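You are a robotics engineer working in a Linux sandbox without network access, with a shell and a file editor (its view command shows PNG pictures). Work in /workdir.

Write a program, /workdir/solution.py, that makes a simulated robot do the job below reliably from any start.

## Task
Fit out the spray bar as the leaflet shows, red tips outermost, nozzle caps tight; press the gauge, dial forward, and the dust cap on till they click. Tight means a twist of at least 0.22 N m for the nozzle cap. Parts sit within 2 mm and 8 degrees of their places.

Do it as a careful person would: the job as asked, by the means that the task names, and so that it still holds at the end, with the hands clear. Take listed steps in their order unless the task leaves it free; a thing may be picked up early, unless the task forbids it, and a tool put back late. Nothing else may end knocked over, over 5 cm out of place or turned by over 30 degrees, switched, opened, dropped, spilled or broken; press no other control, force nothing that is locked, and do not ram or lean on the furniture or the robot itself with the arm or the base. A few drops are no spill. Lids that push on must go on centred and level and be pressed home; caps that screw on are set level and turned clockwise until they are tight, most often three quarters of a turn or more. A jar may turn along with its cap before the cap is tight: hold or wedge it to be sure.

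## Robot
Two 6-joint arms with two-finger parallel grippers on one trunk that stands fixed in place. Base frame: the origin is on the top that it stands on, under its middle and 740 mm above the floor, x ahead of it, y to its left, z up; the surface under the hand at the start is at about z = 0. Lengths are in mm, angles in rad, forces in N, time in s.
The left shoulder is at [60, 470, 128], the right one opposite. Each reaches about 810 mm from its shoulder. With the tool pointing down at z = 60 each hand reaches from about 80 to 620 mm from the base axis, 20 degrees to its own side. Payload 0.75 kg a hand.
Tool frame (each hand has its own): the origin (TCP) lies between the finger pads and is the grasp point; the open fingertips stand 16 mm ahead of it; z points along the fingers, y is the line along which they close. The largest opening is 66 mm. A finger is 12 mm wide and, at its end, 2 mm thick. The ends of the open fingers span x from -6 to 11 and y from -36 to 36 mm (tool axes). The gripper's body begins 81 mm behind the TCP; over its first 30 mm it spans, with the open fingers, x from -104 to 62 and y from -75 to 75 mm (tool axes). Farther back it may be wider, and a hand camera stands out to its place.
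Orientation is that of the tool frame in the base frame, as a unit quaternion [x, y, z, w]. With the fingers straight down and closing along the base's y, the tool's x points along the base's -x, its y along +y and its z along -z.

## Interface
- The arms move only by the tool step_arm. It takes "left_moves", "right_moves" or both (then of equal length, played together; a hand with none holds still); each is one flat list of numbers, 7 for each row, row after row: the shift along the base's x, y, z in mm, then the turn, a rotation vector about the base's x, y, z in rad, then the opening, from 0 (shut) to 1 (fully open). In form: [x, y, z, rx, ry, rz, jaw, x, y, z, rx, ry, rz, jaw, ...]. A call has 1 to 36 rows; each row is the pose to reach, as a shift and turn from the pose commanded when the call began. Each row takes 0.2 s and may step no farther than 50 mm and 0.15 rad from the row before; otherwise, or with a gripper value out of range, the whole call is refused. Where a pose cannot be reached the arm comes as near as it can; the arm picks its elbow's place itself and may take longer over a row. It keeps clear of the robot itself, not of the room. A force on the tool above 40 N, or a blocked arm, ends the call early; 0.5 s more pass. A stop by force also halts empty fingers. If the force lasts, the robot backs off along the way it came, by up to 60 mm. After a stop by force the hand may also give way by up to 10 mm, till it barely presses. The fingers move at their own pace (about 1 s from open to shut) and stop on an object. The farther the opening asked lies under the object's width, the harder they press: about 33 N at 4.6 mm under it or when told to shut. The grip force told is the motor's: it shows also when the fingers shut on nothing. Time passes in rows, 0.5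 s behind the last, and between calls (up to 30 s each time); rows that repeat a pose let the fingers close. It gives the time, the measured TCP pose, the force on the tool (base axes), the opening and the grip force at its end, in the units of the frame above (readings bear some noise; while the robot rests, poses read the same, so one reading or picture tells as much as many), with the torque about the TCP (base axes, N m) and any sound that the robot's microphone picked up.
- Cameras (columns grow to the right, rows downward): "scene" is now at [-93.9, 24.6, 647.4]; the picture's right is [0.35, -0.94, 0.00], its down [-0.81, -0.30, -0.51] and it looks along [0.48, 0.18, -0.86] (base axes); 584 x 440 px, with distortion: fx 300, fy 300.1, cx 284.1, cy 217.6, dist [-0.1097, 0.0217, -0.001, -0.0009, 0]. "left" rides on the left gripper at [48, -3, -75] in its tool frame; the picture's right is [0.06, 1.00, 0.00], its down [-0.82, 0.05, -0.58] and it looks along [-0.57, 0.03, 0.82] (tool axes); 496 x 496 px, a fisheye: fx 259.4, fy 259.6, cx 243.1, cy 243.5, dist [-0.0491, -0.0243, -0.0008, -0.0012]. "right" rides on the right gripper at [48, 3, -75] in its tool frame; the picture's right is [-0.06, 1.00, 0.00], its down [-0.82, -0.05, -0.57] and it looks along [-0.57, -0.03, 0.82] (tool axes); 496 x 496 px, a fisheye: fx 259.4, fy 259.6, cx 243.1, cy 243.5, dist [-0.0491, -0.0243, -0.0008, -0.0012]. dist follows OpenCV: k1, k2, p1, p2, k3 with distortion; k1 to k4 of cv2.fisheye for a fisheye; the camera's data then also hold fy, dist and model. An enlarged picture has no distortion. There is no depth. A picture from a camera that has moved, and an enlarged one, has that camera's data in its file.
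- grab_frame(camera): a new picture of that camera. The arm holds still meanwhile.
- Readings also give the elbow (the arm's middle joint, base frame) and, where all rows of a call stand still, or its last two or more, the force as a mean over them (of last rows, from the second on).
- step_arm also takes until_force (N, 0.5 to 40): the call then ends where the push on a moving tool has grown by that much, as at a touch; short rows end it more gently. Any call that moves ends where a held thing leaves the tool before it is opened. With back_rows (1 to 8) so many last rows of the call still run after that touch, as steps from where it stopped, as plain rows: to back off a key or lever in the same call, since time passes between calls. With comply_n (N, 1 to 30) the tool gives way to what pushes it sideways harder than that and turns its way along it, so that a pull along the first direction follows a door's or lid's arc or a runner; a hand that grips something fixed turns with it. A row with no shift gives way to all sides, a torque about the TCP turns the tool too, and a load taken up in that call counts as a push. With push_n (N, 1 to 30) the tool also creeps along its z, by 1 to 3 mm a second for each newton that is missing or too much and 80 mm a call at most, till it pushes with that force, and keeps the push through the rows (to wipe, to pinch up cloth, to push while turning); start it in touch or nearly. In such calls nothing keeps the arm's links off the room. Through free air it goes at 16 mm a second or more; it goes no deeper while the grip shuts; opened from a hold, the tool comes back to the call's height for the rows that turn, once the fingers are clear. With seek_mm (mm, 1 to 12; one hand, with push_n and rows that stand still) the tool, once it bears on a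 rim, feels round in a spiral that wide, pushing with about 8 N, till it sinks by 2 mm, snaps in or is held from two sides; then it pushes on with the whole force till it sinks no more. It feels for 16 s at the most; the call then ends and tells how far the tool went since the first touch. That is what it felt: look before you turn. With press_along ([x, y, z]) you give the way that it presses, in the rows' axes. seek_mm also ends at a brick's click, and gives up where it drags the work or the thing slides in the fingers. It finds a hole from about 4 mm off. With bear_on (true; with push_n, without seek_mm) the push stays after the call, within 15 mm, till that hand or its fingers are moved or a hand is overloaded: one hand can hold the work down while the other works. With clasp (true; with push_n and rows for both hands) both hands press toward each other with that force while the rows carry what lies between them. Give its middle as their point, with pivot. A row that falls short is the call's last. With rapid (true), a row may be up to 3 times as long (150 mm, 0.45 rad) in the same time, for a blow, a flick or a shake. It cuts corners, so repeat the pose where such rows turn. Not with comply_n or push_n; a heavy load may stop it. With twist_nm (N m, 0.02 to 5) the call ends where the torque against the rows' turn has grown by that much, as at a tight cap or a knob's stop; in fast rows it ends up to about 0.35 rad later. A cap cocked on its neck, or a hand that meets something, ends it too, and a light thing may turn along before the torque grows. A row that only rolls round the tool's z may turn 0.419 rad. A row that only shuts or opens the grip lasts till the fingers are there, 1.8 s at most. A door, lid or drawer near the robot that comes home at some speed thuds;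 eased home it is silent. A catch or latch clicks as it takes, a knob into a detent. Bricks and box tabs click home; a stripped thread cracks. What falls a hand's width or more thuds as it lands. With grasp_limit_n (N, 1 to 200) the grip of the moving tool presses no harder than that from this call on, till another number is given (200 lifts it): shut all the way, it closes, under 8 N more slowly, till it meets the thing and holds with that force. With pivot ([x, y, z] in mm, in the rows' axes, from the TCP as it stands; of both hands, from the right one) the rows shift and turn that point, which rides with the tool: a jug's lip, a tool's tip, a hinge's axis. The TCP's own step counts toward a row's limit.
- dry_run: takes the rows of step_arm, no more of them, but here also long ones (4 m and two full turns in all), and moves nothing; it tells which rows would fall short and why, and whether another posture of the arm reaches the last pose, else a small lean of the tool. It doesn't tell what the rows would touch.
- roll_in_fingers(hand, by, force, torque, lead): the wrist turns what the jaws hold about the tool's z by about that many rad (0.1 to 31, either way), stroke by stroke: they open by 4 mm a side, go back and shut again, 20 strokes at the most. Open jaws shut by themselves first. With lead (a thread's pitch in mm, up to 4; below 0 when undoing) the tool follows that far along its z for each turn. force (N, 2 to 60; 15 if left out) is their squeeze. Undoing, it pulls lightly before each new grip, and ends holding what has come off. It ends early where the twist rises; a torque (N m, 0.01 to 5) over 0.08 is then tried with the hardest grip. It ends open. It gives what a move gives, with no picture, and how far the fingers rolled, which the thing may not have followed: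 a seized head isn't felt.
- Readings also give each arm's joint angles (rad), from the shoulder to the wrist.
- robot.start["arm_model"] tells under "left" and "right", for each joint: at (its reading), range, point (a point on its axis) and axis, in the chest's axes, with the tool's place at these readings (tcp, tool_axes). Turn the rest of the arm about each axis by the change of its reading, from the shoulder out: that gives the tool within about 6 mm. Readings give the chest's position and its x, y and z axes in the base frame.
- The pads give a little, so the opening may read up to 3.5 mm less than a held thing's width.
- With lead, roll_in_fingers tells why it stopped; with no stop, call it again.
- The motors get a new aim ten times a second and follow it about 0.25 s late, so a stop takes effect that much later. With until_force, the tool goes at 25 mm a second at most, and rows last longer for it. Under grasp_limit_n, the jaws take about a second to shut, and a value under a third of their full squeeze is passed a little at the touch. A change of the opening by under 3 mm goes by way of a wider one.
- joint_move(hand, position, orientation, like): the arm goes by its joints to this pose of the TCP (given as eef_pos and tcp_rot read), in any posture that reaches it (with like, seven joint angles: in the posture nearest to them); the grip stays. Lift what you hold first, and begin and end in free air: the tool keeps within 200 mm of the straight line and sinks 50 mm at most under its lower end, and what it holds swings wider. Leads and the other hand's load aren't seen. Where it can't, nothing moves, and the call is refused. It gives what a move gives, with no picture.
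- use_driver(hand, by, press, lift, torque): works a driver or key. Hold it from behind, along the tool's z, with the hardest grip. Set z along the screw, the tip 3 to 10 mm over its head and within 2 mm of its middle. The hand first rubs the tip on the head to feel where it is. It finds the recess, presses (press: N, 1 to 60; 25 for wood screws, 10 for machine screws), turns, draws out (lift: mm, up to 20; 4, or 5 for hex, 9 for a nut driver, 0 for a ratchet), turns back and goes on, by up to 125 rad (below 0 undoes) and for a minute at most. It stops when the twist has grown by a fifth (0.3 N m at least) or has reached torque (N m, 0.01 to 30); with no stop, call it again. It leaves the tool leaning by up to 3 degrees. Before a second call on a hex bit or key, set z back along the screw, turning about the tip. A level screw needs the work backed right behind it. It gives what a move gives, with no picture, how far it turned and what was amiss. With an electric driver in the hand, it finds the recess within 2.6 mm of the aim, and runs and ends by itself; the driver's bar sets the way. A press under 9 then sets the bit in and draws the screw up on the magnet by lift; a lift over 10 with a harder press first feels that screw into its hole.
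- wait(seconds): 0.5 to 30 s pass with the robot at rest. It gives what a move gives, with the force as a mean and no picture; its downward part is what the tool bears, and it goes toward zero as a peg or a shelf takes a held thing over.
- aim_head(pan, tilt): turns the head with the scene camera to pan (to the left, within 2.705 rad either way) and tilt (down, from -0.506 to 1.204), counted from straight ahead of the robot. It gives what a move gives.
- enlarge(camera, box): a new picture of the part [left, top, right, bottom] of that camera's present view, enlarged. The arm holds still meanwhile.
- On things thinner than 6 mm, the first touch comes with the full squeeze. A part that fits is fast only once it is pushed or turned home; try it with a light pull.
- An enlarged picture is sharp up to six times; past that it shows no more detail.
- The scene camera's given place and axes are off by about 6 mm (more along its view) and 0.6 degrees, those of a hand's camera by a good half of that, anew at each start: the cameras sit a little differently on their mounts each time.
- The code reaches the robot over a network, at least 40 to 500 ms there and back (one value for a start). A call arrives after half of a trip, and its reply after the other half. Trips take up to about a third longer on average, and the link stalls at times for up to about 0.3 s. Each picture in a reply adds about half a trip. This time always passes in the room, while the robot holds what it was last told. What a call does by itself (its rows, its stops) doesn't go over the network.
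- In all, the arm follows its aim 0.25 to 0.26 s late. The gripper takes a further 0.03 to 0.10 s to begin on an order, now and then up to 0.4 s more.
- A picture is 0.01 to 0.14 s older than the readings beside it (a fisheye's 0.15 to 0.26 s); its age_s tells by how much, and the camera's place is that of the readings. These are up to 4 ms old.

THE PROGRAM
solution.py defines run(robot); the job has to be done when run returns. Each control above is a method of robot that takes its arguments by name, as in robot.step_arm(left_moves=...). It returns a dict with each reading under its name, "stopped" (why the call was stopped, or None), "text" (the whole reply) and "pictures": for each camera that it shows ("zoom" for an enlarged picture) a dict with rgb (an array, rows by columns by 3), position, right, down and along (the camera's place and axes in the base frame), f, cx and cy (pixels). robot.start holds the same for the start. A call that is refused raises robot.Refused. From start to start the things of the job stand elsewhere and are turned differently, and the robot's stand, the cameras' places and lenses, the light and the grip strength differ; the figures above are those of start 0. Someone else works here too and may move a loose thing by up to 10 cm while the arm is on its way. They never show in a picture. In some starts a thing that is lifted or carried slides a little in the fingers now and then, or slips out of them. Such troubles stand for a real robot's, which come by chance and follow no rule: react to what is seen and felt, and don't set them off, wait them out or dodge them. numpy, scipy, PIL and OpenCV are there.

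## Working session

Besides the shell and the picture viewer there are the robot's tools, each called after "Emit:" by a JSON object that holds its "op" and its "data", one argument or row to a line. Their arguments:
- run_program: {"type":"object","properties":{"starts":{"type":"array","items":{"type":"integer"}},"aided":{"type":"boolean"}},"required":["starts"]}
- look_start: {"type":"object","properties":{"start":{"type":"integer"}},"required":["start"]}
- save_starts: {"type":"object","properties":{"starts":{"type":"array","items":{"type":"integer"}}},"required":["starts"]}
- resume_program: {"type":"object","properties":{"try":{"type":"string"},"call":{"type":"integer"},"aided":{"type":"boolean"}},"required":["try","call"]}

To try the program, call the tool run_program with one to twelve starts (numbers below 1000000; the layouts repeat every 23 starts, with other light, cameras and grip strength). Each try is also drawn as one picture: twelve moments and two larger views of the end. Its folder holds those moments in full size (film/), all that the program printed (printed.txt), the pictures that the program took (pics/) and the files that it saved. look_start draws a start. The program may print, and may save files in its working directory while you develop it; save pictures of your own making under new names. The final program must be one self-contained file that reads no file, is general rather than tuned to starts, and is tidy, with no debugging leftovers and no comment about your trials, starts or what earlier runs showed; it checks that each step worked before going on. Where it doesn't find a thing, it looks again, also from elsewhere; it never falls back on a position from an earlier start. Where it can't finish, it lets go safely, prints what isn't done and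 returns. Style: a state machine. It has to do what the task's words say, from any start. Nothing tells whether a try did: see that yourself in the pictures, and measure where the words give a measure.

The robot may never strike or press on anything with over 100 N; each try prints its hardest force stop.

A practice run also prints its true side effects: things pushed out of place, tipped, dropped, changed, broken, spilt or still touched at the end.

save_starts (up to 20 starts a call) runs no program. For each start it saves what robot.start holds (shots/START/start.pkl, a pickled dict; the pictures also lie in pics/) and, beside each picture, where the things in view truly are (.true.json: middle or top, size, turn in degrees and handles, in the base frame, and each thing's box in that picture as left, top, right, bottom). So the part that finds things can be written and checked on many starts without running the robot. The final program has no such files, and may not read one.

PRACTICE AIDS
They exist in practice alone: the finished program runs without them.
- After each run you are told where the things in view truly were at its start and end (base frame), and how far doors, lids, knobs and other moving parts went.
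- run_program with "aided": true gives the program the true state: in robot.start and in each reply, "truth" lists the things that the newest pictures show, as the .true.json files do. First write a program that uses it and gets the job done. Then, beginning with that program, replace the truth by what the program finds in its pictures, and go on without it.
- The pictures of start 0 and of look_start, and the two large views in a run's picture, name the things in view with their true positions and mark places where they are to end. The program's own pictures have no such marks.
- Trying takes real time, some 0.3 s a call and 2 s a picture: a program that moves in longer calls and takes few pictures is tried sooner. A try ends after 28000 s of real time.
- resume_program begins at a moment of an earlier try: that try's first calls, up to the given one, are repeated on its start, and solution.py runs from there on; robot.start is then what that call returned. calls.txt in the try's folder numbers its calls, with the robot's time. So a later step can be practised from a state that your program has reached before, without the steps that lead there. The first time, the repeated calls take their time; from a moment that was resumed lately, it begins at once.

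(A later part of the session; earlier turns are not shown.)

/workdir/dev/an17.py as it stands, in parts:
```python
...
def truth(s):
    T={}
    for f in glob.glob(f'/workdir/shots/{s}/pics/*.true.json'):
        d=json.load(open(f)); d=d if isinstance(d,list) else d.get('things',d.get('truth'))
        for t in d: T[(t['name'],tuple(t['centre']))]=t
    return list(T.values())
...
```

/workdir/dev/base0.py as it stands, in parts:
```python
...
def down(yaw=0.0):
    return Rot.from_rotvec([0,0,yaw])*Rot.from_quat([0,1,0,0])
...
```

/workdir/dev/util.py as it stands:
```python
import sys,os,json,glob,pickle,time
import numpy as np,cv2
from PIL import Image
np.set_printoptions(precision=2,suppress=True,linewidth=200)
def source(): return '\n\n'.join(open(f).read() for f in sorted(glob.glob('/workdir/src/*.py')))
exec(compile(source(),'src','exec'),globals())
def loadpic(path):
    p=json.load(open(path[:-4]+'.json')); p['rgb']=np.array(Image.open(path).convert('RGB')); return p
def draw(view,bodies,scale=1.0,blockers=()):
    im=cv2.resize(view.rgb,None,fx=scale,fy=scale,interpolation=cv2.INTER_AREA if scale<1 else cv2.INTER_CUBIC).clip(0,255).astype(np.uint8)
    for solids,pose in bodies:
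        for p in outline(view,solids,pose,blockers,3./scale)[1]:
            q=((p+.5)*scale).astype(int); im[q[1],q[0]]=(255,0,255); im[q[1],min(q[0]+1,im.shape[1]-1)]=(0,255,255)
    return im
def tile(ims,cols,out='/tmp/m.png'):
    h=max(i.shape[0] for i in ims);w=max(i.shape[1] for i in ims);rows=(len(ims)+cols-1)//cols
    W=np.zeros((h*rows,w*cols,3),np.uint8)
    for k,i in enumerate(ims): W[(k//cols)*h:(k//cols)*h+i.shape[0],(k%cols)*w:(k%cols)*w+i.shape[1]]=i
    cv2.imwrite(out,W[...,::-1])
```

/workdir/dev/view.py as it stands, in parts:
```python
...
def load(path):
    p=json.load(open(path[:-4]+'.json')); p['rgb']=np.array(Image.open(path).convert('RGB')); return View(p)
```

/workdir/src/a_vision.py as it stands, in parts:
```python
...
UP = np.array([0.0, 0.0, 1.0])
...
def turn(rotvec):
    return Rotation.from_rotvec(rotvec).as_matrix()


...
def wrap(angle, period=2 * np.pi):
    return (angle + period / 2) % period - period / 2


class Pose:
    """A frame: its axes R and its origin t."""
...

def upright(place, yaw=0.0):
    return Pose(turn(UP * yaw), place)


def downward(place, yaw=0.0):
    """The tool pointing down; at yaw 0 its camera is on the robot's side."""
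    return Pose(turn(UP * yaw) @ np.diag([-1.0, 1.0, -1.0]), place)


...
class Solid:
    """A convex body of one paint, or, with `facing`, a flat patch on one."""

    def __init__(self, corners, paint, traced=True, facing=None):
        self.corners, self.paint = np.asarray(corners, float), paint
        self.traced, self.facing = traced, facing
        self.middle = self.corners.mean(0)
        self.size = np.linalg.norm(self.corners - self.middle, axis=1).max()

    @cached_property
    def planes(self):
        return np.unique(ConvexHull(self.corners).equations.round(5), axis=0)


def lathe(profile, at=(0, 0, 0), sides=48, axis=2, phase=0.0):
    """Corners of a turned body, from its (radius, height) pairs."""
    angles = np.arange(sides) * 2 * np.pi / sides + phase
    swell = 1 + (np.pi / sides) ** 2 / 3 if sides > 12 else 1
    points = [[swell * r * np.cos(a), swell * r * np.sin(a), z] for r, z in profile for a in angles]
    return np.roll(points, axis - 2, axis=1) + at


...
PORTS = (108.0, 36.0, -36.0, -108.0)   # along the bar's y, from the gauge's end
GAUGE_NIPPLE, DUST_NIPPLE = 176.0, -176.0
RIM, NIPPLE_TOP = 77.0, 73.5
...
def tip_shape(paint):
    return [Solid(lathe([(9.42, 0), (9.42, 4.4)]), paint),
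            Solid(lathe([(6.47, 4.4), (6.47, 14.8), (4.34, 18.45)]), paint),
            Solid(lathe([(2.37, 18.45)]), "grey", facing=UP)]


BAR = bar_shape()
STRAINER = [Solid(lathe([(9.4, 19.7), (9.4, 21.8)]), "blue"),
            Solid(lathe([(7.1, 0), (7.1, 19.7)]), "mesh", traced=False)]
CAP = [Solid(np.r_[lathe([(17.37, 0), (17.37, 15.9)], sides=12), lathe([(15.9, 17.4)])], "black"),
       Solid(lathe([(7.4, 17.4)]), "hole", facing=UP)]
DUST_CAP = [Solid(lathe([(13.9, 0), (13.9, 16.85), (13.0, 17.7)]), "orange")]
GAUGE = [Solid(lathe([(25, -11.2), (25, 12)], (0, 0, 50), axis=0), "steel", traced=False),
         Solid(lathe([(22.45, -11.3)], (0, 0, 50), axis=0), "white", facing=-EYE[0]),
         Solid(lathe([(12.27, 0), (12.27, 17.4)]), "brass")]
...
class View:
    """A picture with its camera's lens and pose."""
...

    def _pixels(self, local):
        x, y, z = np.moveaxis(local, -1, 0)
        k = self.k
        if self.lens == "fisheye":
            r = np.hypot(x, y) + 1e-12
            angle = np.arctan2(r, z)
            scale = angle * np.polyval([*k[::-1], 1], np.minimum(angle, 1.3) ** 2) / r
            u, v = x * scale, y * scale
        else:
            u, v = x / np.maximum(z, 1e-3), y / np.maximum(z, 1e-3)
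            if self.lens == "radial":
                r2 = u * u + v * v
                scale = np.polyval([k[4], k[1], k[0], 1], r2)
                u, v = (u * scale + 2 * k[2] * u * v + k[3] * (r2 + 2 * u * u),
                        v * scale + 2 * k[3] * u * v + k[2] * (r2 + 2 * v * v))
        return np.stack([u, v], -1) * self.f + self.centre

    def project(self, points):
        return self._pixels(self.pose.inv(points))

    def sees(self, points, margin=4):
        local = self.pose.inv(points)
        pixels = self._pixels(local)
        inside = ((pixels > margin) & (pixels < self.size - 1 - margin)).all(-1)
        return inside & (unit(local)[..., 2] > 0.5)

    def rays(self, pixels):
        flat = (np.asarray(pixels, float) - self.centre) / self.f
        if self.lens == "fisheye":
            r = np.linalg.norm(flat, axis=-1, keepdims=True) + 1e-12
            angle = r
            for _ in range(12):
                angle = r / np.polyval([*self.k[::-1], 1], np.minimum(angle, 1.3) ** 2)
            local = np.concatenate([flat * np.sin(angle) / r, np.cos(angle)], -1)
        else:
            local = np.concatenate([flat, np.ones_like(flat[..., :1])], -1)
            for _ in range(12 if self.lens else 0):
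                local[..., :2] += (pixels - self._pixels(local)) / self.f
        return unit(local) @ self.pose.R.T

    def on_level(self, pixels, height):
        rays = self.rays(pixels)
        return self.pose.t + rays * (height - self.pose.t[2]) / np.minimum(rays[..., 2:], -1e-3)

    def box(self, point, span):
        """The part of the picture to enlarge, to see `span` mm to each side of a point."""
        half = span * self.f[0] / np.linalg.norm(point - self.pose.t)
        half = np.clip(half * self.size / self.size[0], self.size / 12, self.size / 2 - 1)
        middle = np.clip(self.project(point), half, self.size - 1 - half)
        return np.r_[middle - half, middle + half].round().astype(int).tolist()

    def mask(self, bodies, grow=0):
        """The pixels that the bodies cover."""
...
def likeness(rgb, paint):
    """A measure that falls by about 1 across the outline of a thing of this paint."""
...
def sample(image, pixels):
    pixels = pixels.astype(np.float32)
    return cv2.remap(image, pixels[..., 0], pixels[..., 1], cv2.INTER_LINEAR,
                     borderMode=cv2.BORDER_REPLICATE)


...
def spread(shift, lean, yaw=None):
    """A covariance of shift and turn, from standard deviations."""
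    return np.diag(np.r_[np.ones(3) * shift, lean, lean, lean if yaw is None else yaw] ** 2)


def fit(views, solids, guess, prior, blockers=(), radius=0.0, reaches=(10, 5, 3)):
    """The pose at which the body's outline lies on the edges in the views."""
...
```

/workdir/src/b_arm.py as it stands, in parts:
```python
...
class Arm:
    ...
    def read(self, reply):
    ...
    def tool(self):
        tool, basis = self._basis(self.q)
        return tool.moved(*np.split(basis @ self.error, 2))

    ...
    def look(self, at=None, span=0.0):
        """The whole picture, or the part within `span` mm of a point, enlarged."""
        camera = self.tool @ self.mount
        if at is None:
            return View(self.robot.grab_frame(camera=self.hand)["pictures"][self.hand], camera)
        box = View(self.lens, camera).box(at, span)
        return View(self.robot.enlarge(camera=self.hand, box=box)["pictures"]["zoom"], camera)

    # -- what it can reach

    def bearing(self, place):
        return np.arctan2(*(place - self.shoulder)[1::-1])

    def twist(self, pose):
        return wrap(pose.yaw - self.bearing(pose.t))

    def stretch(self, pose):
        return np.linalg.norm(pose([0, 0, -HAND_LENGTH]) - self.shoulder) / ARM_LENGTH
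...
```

View /tmp/m.png

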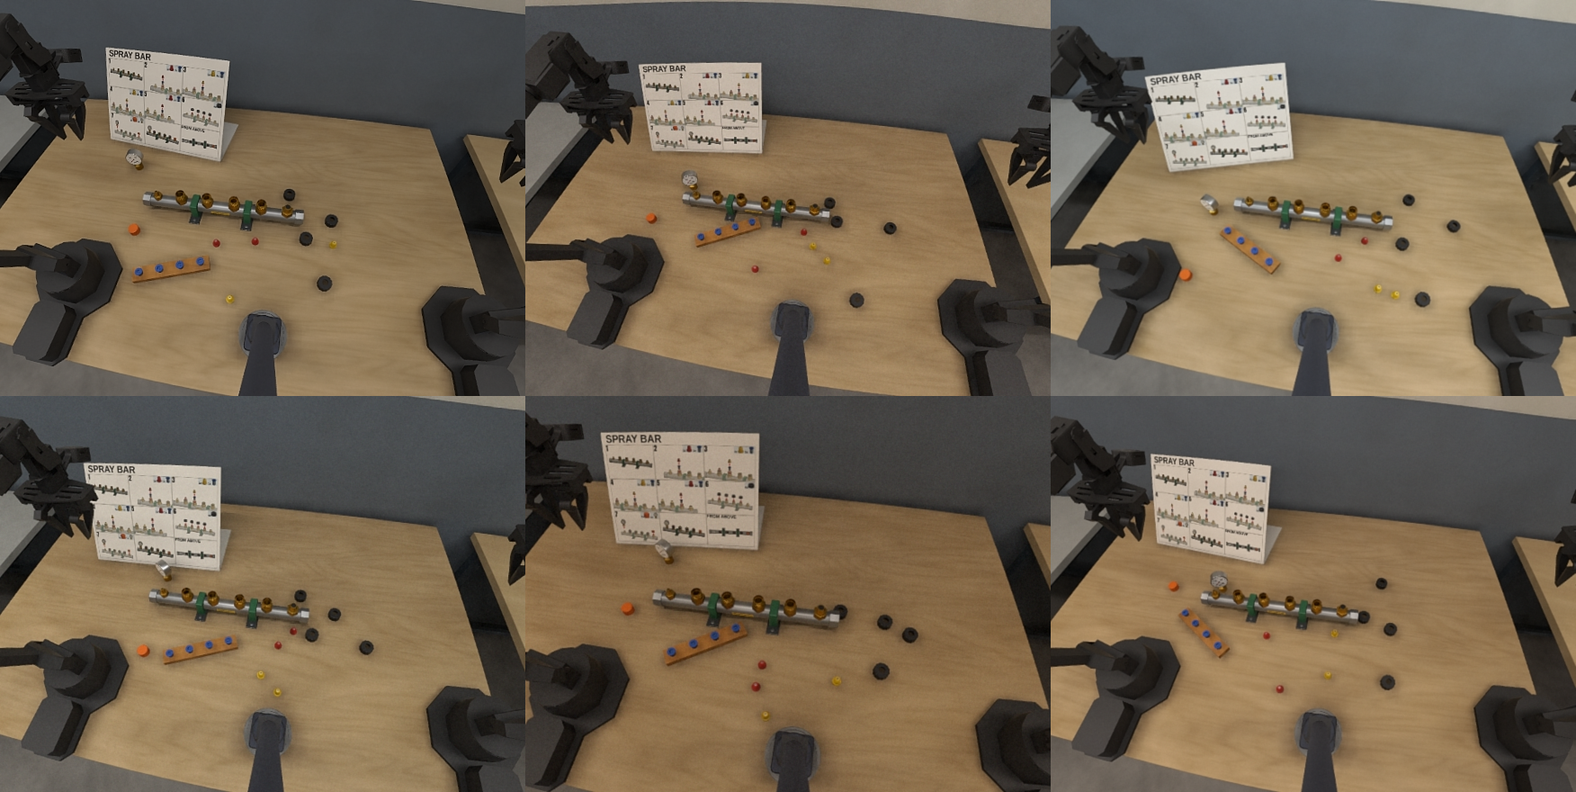

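View /tmp/m2.png

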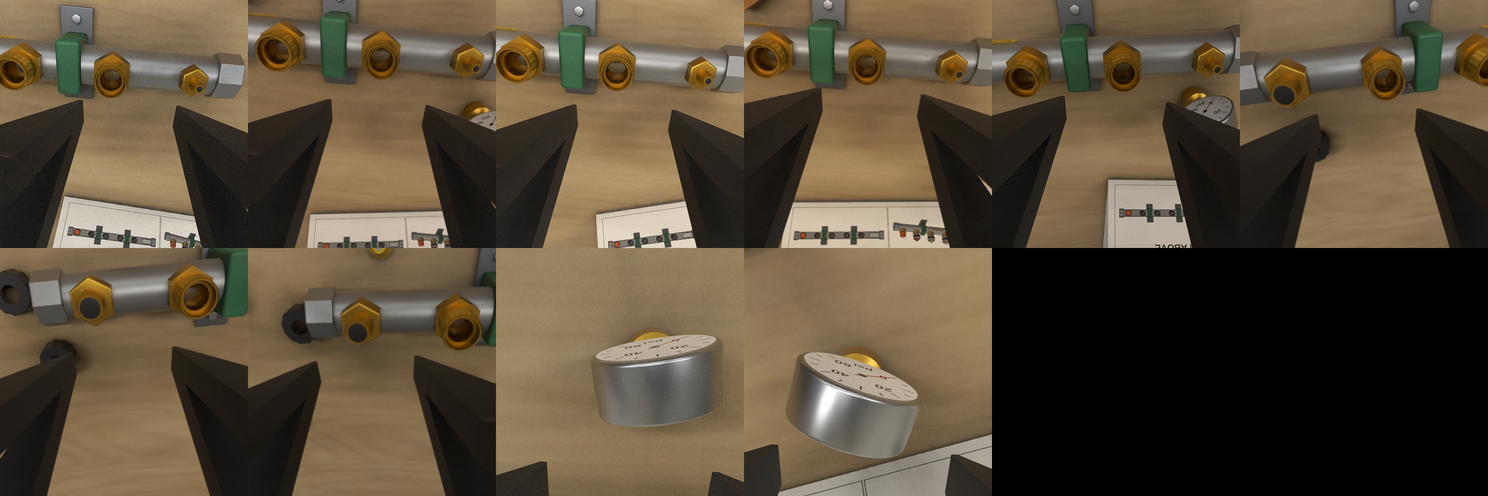

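```bash
cd /workdir; cat > src/c_bench.py <<'E'
# ---------------------------------------------------------------- parts

@dataclass(eq=False)
class Kind:
    name: str
    shape: list
    paint: str
    area: tuple         # least and most that it shows of its paint, mm^2
    height: float
    radius: float
    grip: float         # height of the pads on it
    width: float        # between the pads
    rest: float = 0.0   # height of its foot where it is stocked


BLUE_STRAINER = Kind("strainer", STRAINER, "blue", (60, 600), 21.8, 9.4, 21.3, 18.8, rest=5.0)
RED_TIP = Kind("red tip", tip_shape("red"), "red", (90, 520), 18.45, 9.4, 11.0, 12.9)
YELLOW_TIP = Kind("yellow tip", tip_shape("yellow"), "yellow", (70, 520), 18.45, 9.4, 11.0, 12.9)
NOZZLE_CAP = Kind("nozzle cap", CAP, "black", (260, 1800), 17.4, 17.4, 8.0, 34.0)
PRESSURE_GAUGE = Kind("gauge", GAUGE, "steel", (500, 3600), 75.0, 27.0, 46.0, 50.0)
ORANGE_CAP = Kind("dust cap", DUST_CAP, "orange", (250, 1300), 17.7, 13.9, 8.0, 27.8)
KINDS = [BLUE_STRAINER, RED_TIP, YELLOW_TIP, NOZZLE_CAP, PRESSURE_GAUGE, ORANGE_CAP]


@dataclass(eq=False)
class Part:
    kind: Kind
    pose: Pose

    @property
    def middle(self):
        return self.pose(UP * self.kind.height / 2)

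    @property
    def body(self):
        return self.kind.shape, self.pose


# ---------------------------------------------------------------- the bench

# log(green / red) and log(blue / green) of each paint, against those of the table's wood
HUES = {"wood": (0, 0), "rack": (-0.2, -0.36), "red": (-0.95, -0.05), "orange": (-0.61, -0.8),
        "yellow": (-0.07, -1.0), "blue": (0.55, 1.0), "steel": (0.2, 0.34)}
WORK_AREA = np.array([[-40, -560], [640, 640]])


def find_bar(view):
    """The bar's pose, from its two green clamps; None if it is not in the view."""
    green = (likeness(view.rgb, "green") > 0.35).astype(np.uint8)
    _, _, stats, centres = cv2.connectedComponentsWithStats(green)
    for a, b in combinations(view.on_level(centres[1 + np.argsort(-stats[1:, 4])[:4]], 38), 2):
        if abs(np.linalg.norm(a - b) - 144) < 18:
            guess = upright((a + b) / 2 - 38 * UP, wrap(np.arctan2(b[0] - a[0], a[1] - b[1]), np.pi))
            match = fit([view], BAR, guess, spread(8, 0.012, 0.05), radius=20, reaches=(4, 3, 2))
            if match.share > 0.5:
                return match.pose
    return None


def paint_map(view, usable):
    """The name of the paint at each usable pixel."""
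    logs = np.log(cv2.GaussianBlur(view.rgb, (0, 0), 0.5) + 3)
    logs -= np.median(logs[usable], 0)
    hues = np.diff(logs, axis=-1)[:, :, None] - np.array(list(HUES.values()))
    paints = np.array(list(HUES))[np.argmin((hues ** 2).sum(-1), -1)]
    paints[(logs.max(-1) < -0.45) & (logs[..., 0] < -0.85) & np.isin(paints, ["wood", "steel"])] = "black"
    return np.where(usable, paints, "")


def blobs(mask):
    count, labels = cv2.connectedComponents(mask.astype(np.uint8))
    return [labels == i for i in range(1, count) if (labels == i).sum() > 5]


def grown(mask, pixels):
    return cv2.dilate(mask.astype(np.uint8), np.ones((2 * pixels + 1,) * 2, np.uint8)) > 0
E
cd dev; cat > an18.py <<'E'
from util import *
ims=[]
COL={'wood':(200,170,120),'rack':(150,100,50),'red':(255,0,0),'orange':(255,128,0),'yellow':(255,255,0),'blue':(0,0,255),'steel':(255,255,255),'black':(0,0,0),'':(0,90,0)}
for d in sorted(glob.glob('../runs/010*')):
    L=pickle.load(open(d+'/log.pkl','rb'))
    pics=[(n,k,r) for n,k,r in L if n in('grab_frame','enlarge')]
    v=View(pics[0][2]['pictures']['scene']); bar=find_bar(v)
    px=np.stack(np.meshgrid(np.arange(v.size[0]),np.arange(v.size[1])),-1)
    P=v.on_level(px,10)
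    us=((P[...,:2]>WORK_AREA[0])&(P[...,:2]<WORK_AREA[1])).all(-1)&~v.mask([(BAR,bar)],1)
    pm=paint_map(v,us); im=np.zeros(v.rgb.shape,np.uint8)
    for k,c in COL.items(): im[pm==k]=c
    ims.append(cv2.resize(im[110:400,80:500],None,fx=1.25,fy=1.25,interpolation=cv2.INTER_NEAREST))
tile(ims,3)
E
python3 an18.py
```

```text
(no output)
```

View /tmp/m.png

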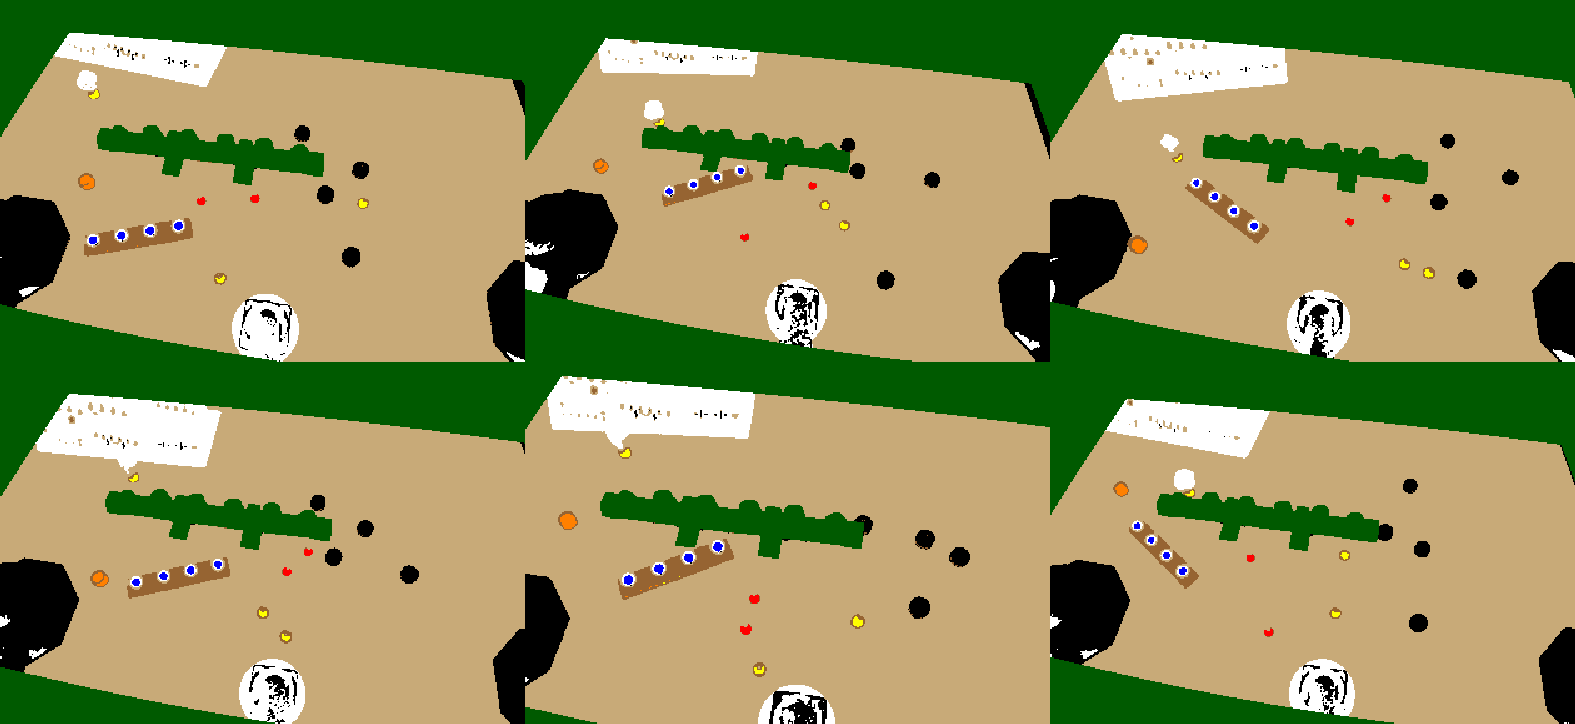

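```bash
cd /workdir; python3 - <<'E'
s=open('src/c_bench.py').read()
s=s[:s.index("def paint_map")]
s=s.replace('''    rest: float = 0.0   # height of its foot where it is stocked
''','''    rest: float = 0.0   # height of its foot where it is stocked
    yaws: tuple = (0,)  # from which a fit of its outline has to start

    def grasp(self, yaw, lean):
        """The tool's pose in the part's frame; it leans toward its camera's side."""
        R = turn(UP * yaw) @ turn([0, -lean, 0]) @ downward(UP).R
        return Pose(R, UP * (self.grip + 5 * abs(np.sin(lean))) - 12 * R[:, 2])
''')
s=s.replace('8.0, 34.0)','8.0, 34.0, yaws=(0, 0.17, 0.35))').replace('46.0, 50.0)','46.0, 50.0, yaws=np.arange(14) * 0.45)')
s+='''def paint_map(view, table):
    """The name of the paint at each pixel, and its brightness against the table's."""
    logs = np.log(cv2.GaussianBlur(view.rgb, (0, 0), 0.5) + 3)
    logs -= np.median(logs[table], 0)
    hues = np.diff(logs, axis=-1)[:, :, None] - np.array(list(HUES.values()))
    paints = np.array(list(HUES))[np.argmin((hues ** 2).sum(-1), -1)]
    paints[(logs.max(-1) < -0.45) & (logs[..., 0] < -0.85) & np.isin(paints, ["wood", "steel"])] = "black"
    return paints, logs[..., 1]


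def blobs(mask):
    """The mask's connected parts, the largest first."""
    _, labels, stats, _ = cv2.connectedComponentsWithStats(mask.astype(np.uint8))
    return [labels == i for i in 1 + np.argsort(-stats[1:, 4]) if stats[i, 4] > 5]


def morph(mask, operation, radius):
    disc = cv2.getStructuringElement(cv2.MORPH_ELLIPSE, (2 * radius + 1,) * 2)
    return cv2.morphologyEx(mask.astype(np.uint8), operation, disc) > 0


def hand_points(opening):
    """Points all over the gripper, in the tool's frame."""
    points = [[x, side * min(y, 75), 16 - back] for back in (0, 8, 18, 30, 42, 55, 70, 85) for side in (1, -1)
              for x in (-5 - 0.35 * back, 5 + 0.17 * back) for y in (opening / 2, opening / 2 + 2 + back / 2)]
    points += [[x, y, -81] for x in np.linspace(-104, 62, 7) for y in np.linspace(-75, 75, 6)]
    return np.r_[points, lathe([(18, -60)], (48, 0, 0), 6), lathe([(60, -160), (60, -230)], sides=10)]


class Bench:
    """What is known of the table: the bar, the loose parts, and what the hands must keep clear of."""

    def __init__(self, robot, shoulders):
        self.robot, self.shoulders = robot, shoulders
        self.bar, self.loose, self.fitted = None, [], []
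        self.leaflet, self.rack = np.array([[0, 0, 1000.0]]), np.zeros((0, 2))

    @property
    def bodies(self):
        return [(BAR, self.bar)] + [part.body for part in self.fitted]

    def survey(self, pan, tilt):
        """Take stock with the scene camera; False if it does not see the bar."""
        self.robot.aim_head(pan=pan, tilt=tilt)
        view = View(self.robot.grab_frame(camera="scene")["pictures"]["scene"])
        seen = find_bar(view)
        if seen is None:
            return False
        zoom = View(self.robot.enlarge(camera="scene", box=view.box(seen(40 * UP), 260))["pictures"]["zoom"])
        seen = fit([zoom], BAR, seen, spread(8, 0.012, 0.05), reaches=(6, 4, 3)).pose
        self.bar = self.bar or upright(seen.t * [1, 1, 0], seen.yaw)
        view.pose = self.bar @ seen.inv @ view.pose
        self._find_furniture(view)
        self.update(view, np.ones(view.rgb.shape[:2], bool))
        return True

    def _table(self, view):
        """Where each pixel meets the table, and which of them show the work area."""
        places = view.on_level(view.grid, 0)[..., :2]
        table = ((places > WORK_AREA[0]) & (places < WORK_AREA[1])).all(-1)
        return places, table & (np.linalg.norm(places, axis=-1) > 55) & ~view.mask(self.bodies, 1)

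    def _find_furniture(self, view):
        places, table = self._table(view)
        paints, light = paint_map(view, table)
        white = morph(morph((paints == "steel") & (light > 0), cv2.MORPH_CLOSE, 4), cv2.MORPH_OPEN, 16)
        sheets = [blob for blob in blobs(white) if (blob & table).sum() > 50]
        if sheets:
            sheet = morph(sheets[0], cv2.MORPH_DILATE, 1) & (np.linalg.norm(places, axis=-1) < 2500)
            self.leaflet = ConvexHull(places[sheet]).equations
        racks = blobs(table & (paints == "rack"))
        if racks:
            self.rack = np.unique((view.on_level(view.grid[racks[0]], 10)[:, :2] / 8).round(), axis=0) * 8

    def _before_leaflet(self, places):
        return (places[..., :2] @ self.leaflet[:, :2].T + self.leaflet[:, 2]).max(-1)

    def update(self, view, open_to_view):
        """Replace the loose parts that lie in a view by those that it shows."""
        places, table = self._table(view)
        table &= open_to_view
        paints, _ = paint_map(view, table)
        paints[~table] = ""
        steel = paints == "steel"
        paints[self._before_leaflet(places) < 4] = ""
        ground = np.isin(paints, ["wood", "rack"])
        found = []
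        for kind in KINDS:
            for blob in blobs(paints == kind.paint):
                pixel, level = view.grid[blob].mean(0), kind.rest + kind.grip
                place = view.on_level(pixel, level)
                side = np.linalg.norm(place - view.pose.t) * np.linalg.norm(np.subtract(*view.rays([pixel, pixel + 0.707])))
                around = morph(blob, cv2.MORPH_DILATE, int(5 / side) + 1) & (paints != "") & ~blob
                if not kind.area[0] < blob.sum() * side ** 2 < kind.area[1] or ground[around].sum() < 0.25 * around.sum():
                    continue
                above = view.project(place + 35 * UP)
                socket = kind is YELLOW_TIP and sample(steel.astype(np.float32), above[None, None]) > 0.5
                part = Part(PRESSURE_GAUGE if socket else kind, upright(place + UP * (kind.rest - level)))
                if not any(np.linalg.norm((part.pose.t - other.pose.t)[:2]) < part.kind.radius + other.kind.radius - 4
                           for other in found):
                    found.append(part)
        seen = morph(table, cv2.MORPH_ERODE, 4).astype(np.float32)
        self.loose = found + [part for part in self.loose
                              if not (view.sees(part.middle) and sample(seen, view.project(part.middle)[None, None]) > 0.5)
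                              and all(np.linalg.norm(part.middle - new.middle) > 30 for new in found)]

    def clearance(self, points, without=None):
        """How far the points keep from everything on the table, also on their way down."""
        posts = [[*self.bar([0, y, 0])[:2], 20, 52] for y in np.linspace(-205, 205, 28)]
        posts += [[*self.bar([0, y, 0])[:2], 17, RIM] for y in (*PORTS, GAUGE_NIPPLE, DUST_NIPPLE)]
        posts += [[*self.bar([x, y, 0])[:2], r, top] for y in (72, -72)
                  for x, r, top in ((0, 25, 52), (28, 19, 6), (-28, 19, 6))]
        posts += [[*place, 6, 14] for place in self.rack] + [[0, 0, 50, 20], [-5, 0, 32, 700]]
        posts += [[*place[:2], r, top] for place in self.shoulders for r, top in ((108, 20), (60, 190))]
        posts += [[*part.middle[:2], part.kind.radius, part.middle[2] + part.kind.height / 2]
                  for part in self.loose + self.fitted if part is not without]
        posts = np.array(posts)
        gaps = np.maximum(np.linalg.norm(points[..., None, :2] - posts[:, :2], axis=-1) - posts[:, 2],
                          points[..., None, 2] - posts[:, 3] + 3)
        return np.minimum(gaps.min(-1), 0.88 * self._before_leaflet(points) + 0.42 * points[..., 2]).min(-1)
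'''
open('src/c_bench.py','w').write(s)
s=open('src/a_vision.py').read()
s=s.replace('''    def _pixels(self, local):''','''    @cached_property
    def grid(self):
        return np.stack(np.meshgrid(*map(np.arange, self.size)), -1)

    def _pixels(self, local):''')
open('src/a_vision.py','w').write(s)
s=open('src/b_arm.py').read()
s=s.replace('''    # -- what it can reach
''','''    def past_fingers(self, view):
        """The pixels of a whole picture that the fingers cannot hide."""
        rays = view.rays(view.grid)
        local = rays @ self.tool.R
        return (rays @ view.pose.R[:, 2] > 0.6) & (local[..., 0] > -0.42 * local[..., 2]) & (rays[..., 2] < -0.7)

    # -- what it can reach
''')
open('src/b_arm.py','w').write(s)
E
cd dev; cat > an19.py <<'E'
from util import *
from an17 import truth
NAME={'strainer':'blue str','red tip':'red','yellow tip':'yellow','nozzle cap':'nozzle','gauge':'pressure','dust cap':'orange'}
def compare(parts,T,tag,near=None):
    T=[t for t in T if t['name'] not in('leaflet','strainer rack')]; used=set();errs=[];msg=''
    for p in parts:
        c=[(np.linalg.norm(p.middle[:2]-t['centre'][:2]),i) for i,t in enumerate(T) if t['name'].startswith(NAME[p.kind.name])]
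        if not c or min(c)[0]>45 or min(c)[1] in used: msg+=' FALSE %s %s'%(p.kind.name,p.middle.round())
        else: used.add(min(c)[1]); errs.append(p.middle[:2]-T[min(c)[1]]['centre'][:2])
    for i,t in enumerate(T):
        if i not in used and (near is None or near(t)): msg+=' MISS %s %s'%(t['name'],t['centre'])
    e=np.array(errs).reshape(-1,2)
    print(tag,len(used),'max dev %.0f'%(np.linalg.norm(e-np.median(e,0),axis=1).max() if len(e) else 0),msg)
class Fake:
    def __init__(s,pic): s.pic=pic
    def aim_head(s,**k): pass
    def grab_frame(s,**k): return {'pictures':{'scene':s.pic}}
    def enlarge(s,**k): return {'pictures':{'zoom':s.pic}}
SH=[np.array([60,470,128.]),np.array([60,-470,128.])]
if __name__=='__main__':
  for s in range(20):
    st=pickle.load(open(f'../shots/{s}/start.pkl','rb')); b=Bench(Fake(st['pictures']['scene']),SH); t=time.time(); ok=b.survey(0,0)
    T=truth(s); l=[x for x in T if x['name']=='leaflet'][0]; Lf=upright([*l['centre'][:2],0],np.radians(l['yaw']+90))
    compare(b.loose,T,'%d %s leaf %s rack %d %.1fs'%(s,ok,b._before_leaflet(Lf([[-96.5,y,0] for y in(-150,0,150)])).round(),len(b.rack),time.time()-t))
  for d in sorted(glob.glob('../runs/010*')):
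    L=pickle.load(open(d+'/log.pkl','rb')); r=[r for n,k,r in L if n=='grab_frame'][0]
    b=Bench(Fake(r['pictures']['scene']),SH); b.survey(0,0);T=r['truth']
    l=[x for x in T if x['name']=='leaflet'][0]; Lf=upright([*l['centre'][:2],0],np.radians(l['yaw']+90))
    compare(b.loose,T,d[8:]+' leaf %s'%b._before_leaflet(Lf([[-96.5,y,0] for y in(-150,0,150)])).round())
E
python3 an19.py
```

```text
0 True leaf [-3. -7. -9.] rack 121 1.5s 14 max dev 9  FALSE gauge [-1. 52. 38.]
1 True leaf [3. 2. 2.] rack 117 1.0s 14 max dev 10  FALSE gauge [ 4. 54. 38.]
2 True leaf [-0. -1. -2.] rack 115 1.3s 14 max dev 9 
3 True leaf [ 3. -6. -4.] rack 132 1.4s 14 max dev 9 
4 True leaf [-6. -6. 38.] rack 107 1.4s 14 max dev 11  FALSE gauge [464. 256.  38.] FALSE gauge [-14. -50.  38.] FALSE gauge [449. 581.  38.]
5 True leaf [ 4.  1. -1.] rack 109 1.4s 14 max dev 9 
6 True leaf [8. 4. 2.] rack 107 1.2s 14 max dev 11  FALSE gauge [51.  1. 38.]
7 True leaf [6. 3. 6.] rack 111 1.4s 14 max dev 11 
8 True leaf [-13. -13. -12.] rack 108 1.1s 14 max dev 10  FALSE nozzle cap [ 489. -551.    9.]
9 True leaf [3. 2. 2.] rack 115 1.3s 14 max dev 9 
10 True leaf [4. 2. 3.] rack 109 1.3s 13 max dev 6  FALSE yellow tip [264. 462.   9.] FALSE nozzle cap [ 479. -551.    9.] FALSE nozzle cap [ 285. -551.    9.] FALSE gauge [515. 151.  38.] MISS pressure gauge [268.0, 474.0, 38.0]
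11 True leaf [12. 10. 73.] rack 119 1.3s 13 max dev 10  MISS blue strainer [184.0, 281.0, 16.0]
12 True leaf [8. 4. 3.] rack 117 1.2s 14 max dev 13 
13 True leaf [-1. -5. -9.] rack 111 1.0s 14 max dev 10  FALSE gauge [-12. 492.  38.]
14 True leaf [-6. -6. -5.] rack 112 1.0s 14 max dev 9 
15 True leaf [8. 7. 7.] rack 106 1.3s 14 max dev 10  FALSE nozzle cap [ 610. -149.    9.] FALSE nozzle cap [611. -14.   9.] FALSE gauge [37. 18. 38.]
16 True leaf [2. 2. 4.] rack 111 1.4s 13 max dev 9  MISS blue strainer [184.0, 295.0, 16.0]
17 True leaf [4. 3. 2.] rack 108 1.2s 14 max dev 9 Traceback (most recent call last):
  File "/workdir/dev/an19.py", line 23, in <module>
    T=truth(s); l=[x for x in T if x['name']=='leaflet'][0]; Lf=upright([*l['centre'][:2],0],np.radians(l['yaw']+90))
                  ~~~~~~~~~~~~~~~~~~~~~~~~~~~~~~~~~~~~~~^^^
IndexError: list index out of range
```

```bash
cd /workdir; python3 - <<'E'
s=open('src/c_bench.py').read()
old=s[s.index("    def update(self, view, open_to_view):"):s.index("    def clearance(self")]
new='''    def update(self, view, unhidden):
        """Replace the loose parts that lie in a view by those that it shows."""
        places, table = self._table(view)
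        table &= unhidden
        paints = np.where(table, paint_map(view, table)[0], "")
        steel = paints == "steel"
        paints[self._before_leaflet(places) < 4] = ""
        found = []
        for kind in KINDS:
            for blob in blobs(paints == kind.paint):
                place = blob_place(view, paints, blob, kind)
                if place is None:
                    continue
                under_dial = kind is YELLOW_TIP and view.shows(steel, place + 45 * UP)
                part = Part(PRESSURE_GAUGE if under_dial else kind, upright(place))
                if all(apart(part.pose, other.pose) > part.kind.radius + other.kind.radius - 4 for other in found):
                    found.append(part)
        seen = morph(table, cv2.MORPH_ERODE, 4)
        self.loose = found + [old for old in self.loose if not view.shows(seen, old.middle)
                              and all(apart(old.pose, new.pose) > 30 for new in found)]

'''
s=s.replace(old,new)
s=s.replace('''def hand_points(opening):''','''def blob_place(view, paints, blob, kind):
    """Where a part of this kind stands, if the blob has its size and lies on the table."""
    pixels, level = view.grid[blob], kind.rest + kind.grip
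    middle = pixels.mean(0)
    place = view.on_level(middle, level)
    scale = np.linalg.norm(place - view.pose.t) * np.linalg.norm(view.rays(middle + 0.707) - view.rays(middle))
    around = paints[morph(blob, cv2.MORPH_DILATE, int(5 / scale) + 2) & ~blob]
    sized = kind.area[0] < len(pixels) * scale ** 2 < kind.area[1]
    compact = np.linalg.eigvalsh(np.cov(pixels.T))[1] < 0.3 * len(pixels)
    on_table = np.isin(around, ["wood", "rack"]).mean() > 0.2
    return place - kind.grip * UP if sized and compact and on_table else None


def hand_points(opening):''')
s=s.replace("(np.linalg.norm(places, axis=-1) > 55)","(np.linalg.norm(places, axis=-1) > 52)")
s=s.replace("[[-40, -560], [640, 640]]","[[-20, -530], [620, 640]]")
open('src/c_bench.py','w').write(s)
s=open('src/a_vision.py').read()
s=s.replace('''    def rays(self, pixels):''','''    def shows(self, mask, point):
        """Whether a point appears within the mask."""
        return self.sees(point) and mask[tuple(self.project(point).round().astype(int)[::-1])]

    def rays(self, pixels):''')
s=s.replace('''def upright(place''','''def apart(a, b):
    """The level distance between two poses."""
    return np.hypot(*(a.t - b.t)[:2])


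def upright(place''')
open('src/a_vision.py','w').write(s)
E
cd dev; sed -i "s/for s in range(20):/for s in [*range(18),19]:/" an19.py; python3 an19.py | grep -E "FALSE|MISS|start"
```

```text
4 True leaf [-6. -6. 38.] rack 107 1.2s 14 max dev 11  FALSE gauge [464. 256.  38.] FALSE gauge [449. 581.  38.]
10 True leaf [4. 2. 3.] rack 109 1.0s 13 max dev 6  FALSE yellow tip [264. 462.   9.] FALSE gauge [515. 151.  38.] MISS pressure gauge [268.0, 474.0, 38.0]
11 True leaf [12. 10. 73.] rack 119 1.0s 14 max dev 10  FALSE gauge [49.  4. 38.]
15 True leaf [8. 7. 7.] rack 106 1.0s 14 max dev 10  FALSE nozzle cap [ 597. -143.    9.] FALSE nozzle cap [599. -17.   9.]
19 True leaf [ 0. -6. -0.] rack 117 1.0s 13 max dev 4  FALSE yellow tip [380. 354.   9.] MISS pressure gauge [388.0, 362.0, 38.0]
010_start0 leaf [-3. -7. -9.] 14 max dev 10 
010_start11 leaf [14. 10. 10.] 14 max dev 9 
010_start15 leaf [9. 7. 7.] 13 max dev 4  FALSE yellow tip [277. 337.   9.] MISS pressure gauge [282.0, 340.0, 38.0]
010_start19 leaf [ 1. -5.  1.] 13 max dev 7  FALSE yellow tip [380. 354.   9.] MISS pressure gauge [388.0, 362.0, 38.0]
010_start3 leaf [ 3. -6. -4.] 14 max dev 8 
010_start8 leaf [-17. -18. -18.] 14 max dev 10 
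```

```bash
cd /workdir && ls -la . src dev
```

```text
.:
total 72
drwxr-xr-x  9 agent agent  4096 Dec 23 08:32 .
drwxr-xr-x 22 root  root   4096 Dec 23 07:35 ..
drwxr-xr-x  2 agent agent  4096 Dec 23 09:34 dev
drwxr-xr-x  2 agent agent  4096 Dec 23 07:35 pics
drwxr-xr-x 19 agent agent  4096 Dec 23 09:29 runs
drwxr-xr-x 22 agent agent  4096 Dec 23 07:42 shots
-rw-r--r--  1 agent agent 31576 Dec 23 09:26 solution.py
drwxr-xr-x  2 agent agent  4096 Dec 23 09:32 src
drwxr-xr-x  3 agent agent  4096 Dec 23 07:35 start0
drwxr-xr-x  2 agent agent  4096 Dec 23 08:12 tools

dev:
total 180
drwxr-xr-x 2 agent agent 4096 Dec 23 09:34 .
drwxr-xr-x 9 agent agent 4096 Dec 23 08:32 ..
-rw-r--r-- 1 agent agent  901 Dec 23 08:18 an1.py
-rw-r--r-- 1 agent agent  711 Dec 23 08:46 an10.py
-rw-r--r-- 1 agent agent  408 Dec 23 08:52 an11.py
-rw-r--r-- 1 agent agent 1493 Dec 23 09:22 an12.py
-rw-r--r-- 1 agent agent 1282 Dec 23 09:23 an13.py
-rw-r--r-- 1 agent agent  301 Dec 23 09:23 an14.py
-rw-r--r-- 1 agent agent  573 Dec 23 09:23 an15.py
-rw-r--r-- 1 agent agent  630 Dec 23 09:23 an16.py
-rw-r--r-- 1 agent agent 1526 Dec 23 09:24 an17.py
-rw-r--r-- 1 agent agent  811 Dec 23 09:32 an18.py
-rw-r--r-- 1 agent agent 2042 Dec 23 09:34 an19.py
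-rw-r--r-- 1 agent agent 1672 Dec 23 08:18 an2.py
-rw-r--r-- 1 agent agent 1884 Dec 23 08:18 an3.py
-rw-r--r-- 1 agent agent  614 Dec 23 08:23 an4.py
-rw-r--r-- 1 agent agent 2784 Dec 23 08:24 an5.py
-rw-r--r-- 1 agent agent 1604 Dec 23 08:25 an6.py
-rw-r--r-- 1 agent agent 2294 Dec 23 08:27 an7.py
-rw-r--r-- 1 agent agent 5145 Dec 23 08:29 an8.py
-rw-r--r-- 1 agent agent 1388 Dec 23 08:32 an9.py
-rw-r--r-- 1 agent agent 3641 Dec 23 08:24 bar0.pkl
-rw-r--r-- 1 agent agent 6277 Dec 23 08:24 bar1.pkl
-rw-r--r-- 1 agent agent 8169 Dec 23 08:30 bar2.pkl
-rw-r--r-- 1 agent agent 1424 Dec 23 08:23 barm.py
-rw-r--r-- 1 agent agent 1307 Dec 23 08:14 base0.py
-rwxr-xr-x 1 agent agent  345 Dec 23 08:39 build.sh
-rw-r--r-- 1 agent agent 2710 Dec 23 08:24 dims.py
-rw-r--r-- 1 agent agent  914 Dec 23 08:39 e1.py
-rw-r--r-- 1 agent agent 1210 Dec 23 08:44 e2.py
-rw-r--r-- 1 agent agent  894 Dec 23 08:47 e3.py
-rw-r--r-- 1 agent agent 2517 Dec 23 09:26 e4.py
-rw-r--r-- 1 agent agent  945 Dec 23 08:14 exp1.py
-rw-r--r-- 1 agent agent 1641 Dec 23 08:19 exp2.py
-rw-r--r-- 1 agent agent  977 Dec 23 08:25 exp3.py
-rw-r--r-- 1 agent agent 7186 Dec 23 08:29 fit.py
-rw-r--r-- 1 agent agent 1270 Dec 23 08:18 kin.py
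-rw-r--r-- 1 agent agent  634 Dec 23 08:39 logger.py
-rw-r--r-- 1 agent agent 1019 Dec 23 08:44 plot.py
-rw-r--r-- 1 agent agent 1132 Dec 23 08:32 util.py
-rw-r--r-- 1 agent agent 1914 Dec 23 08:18 view.py

src:
total 52
drwxr-xr-x 2 agent agent  4096 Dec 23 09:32 .
drwxr-xr-x 9 agent agent  4096 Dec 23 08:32 ..
-rw-r--r-- 1 agent agent 19465 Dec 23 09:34 a_vision.py
-rw-r--r-- 1 agent agent  9651 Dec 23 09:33 b_arm.py
-rw-r--r-- 1 agent agent  9523 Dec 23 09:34 c_bench.py
```

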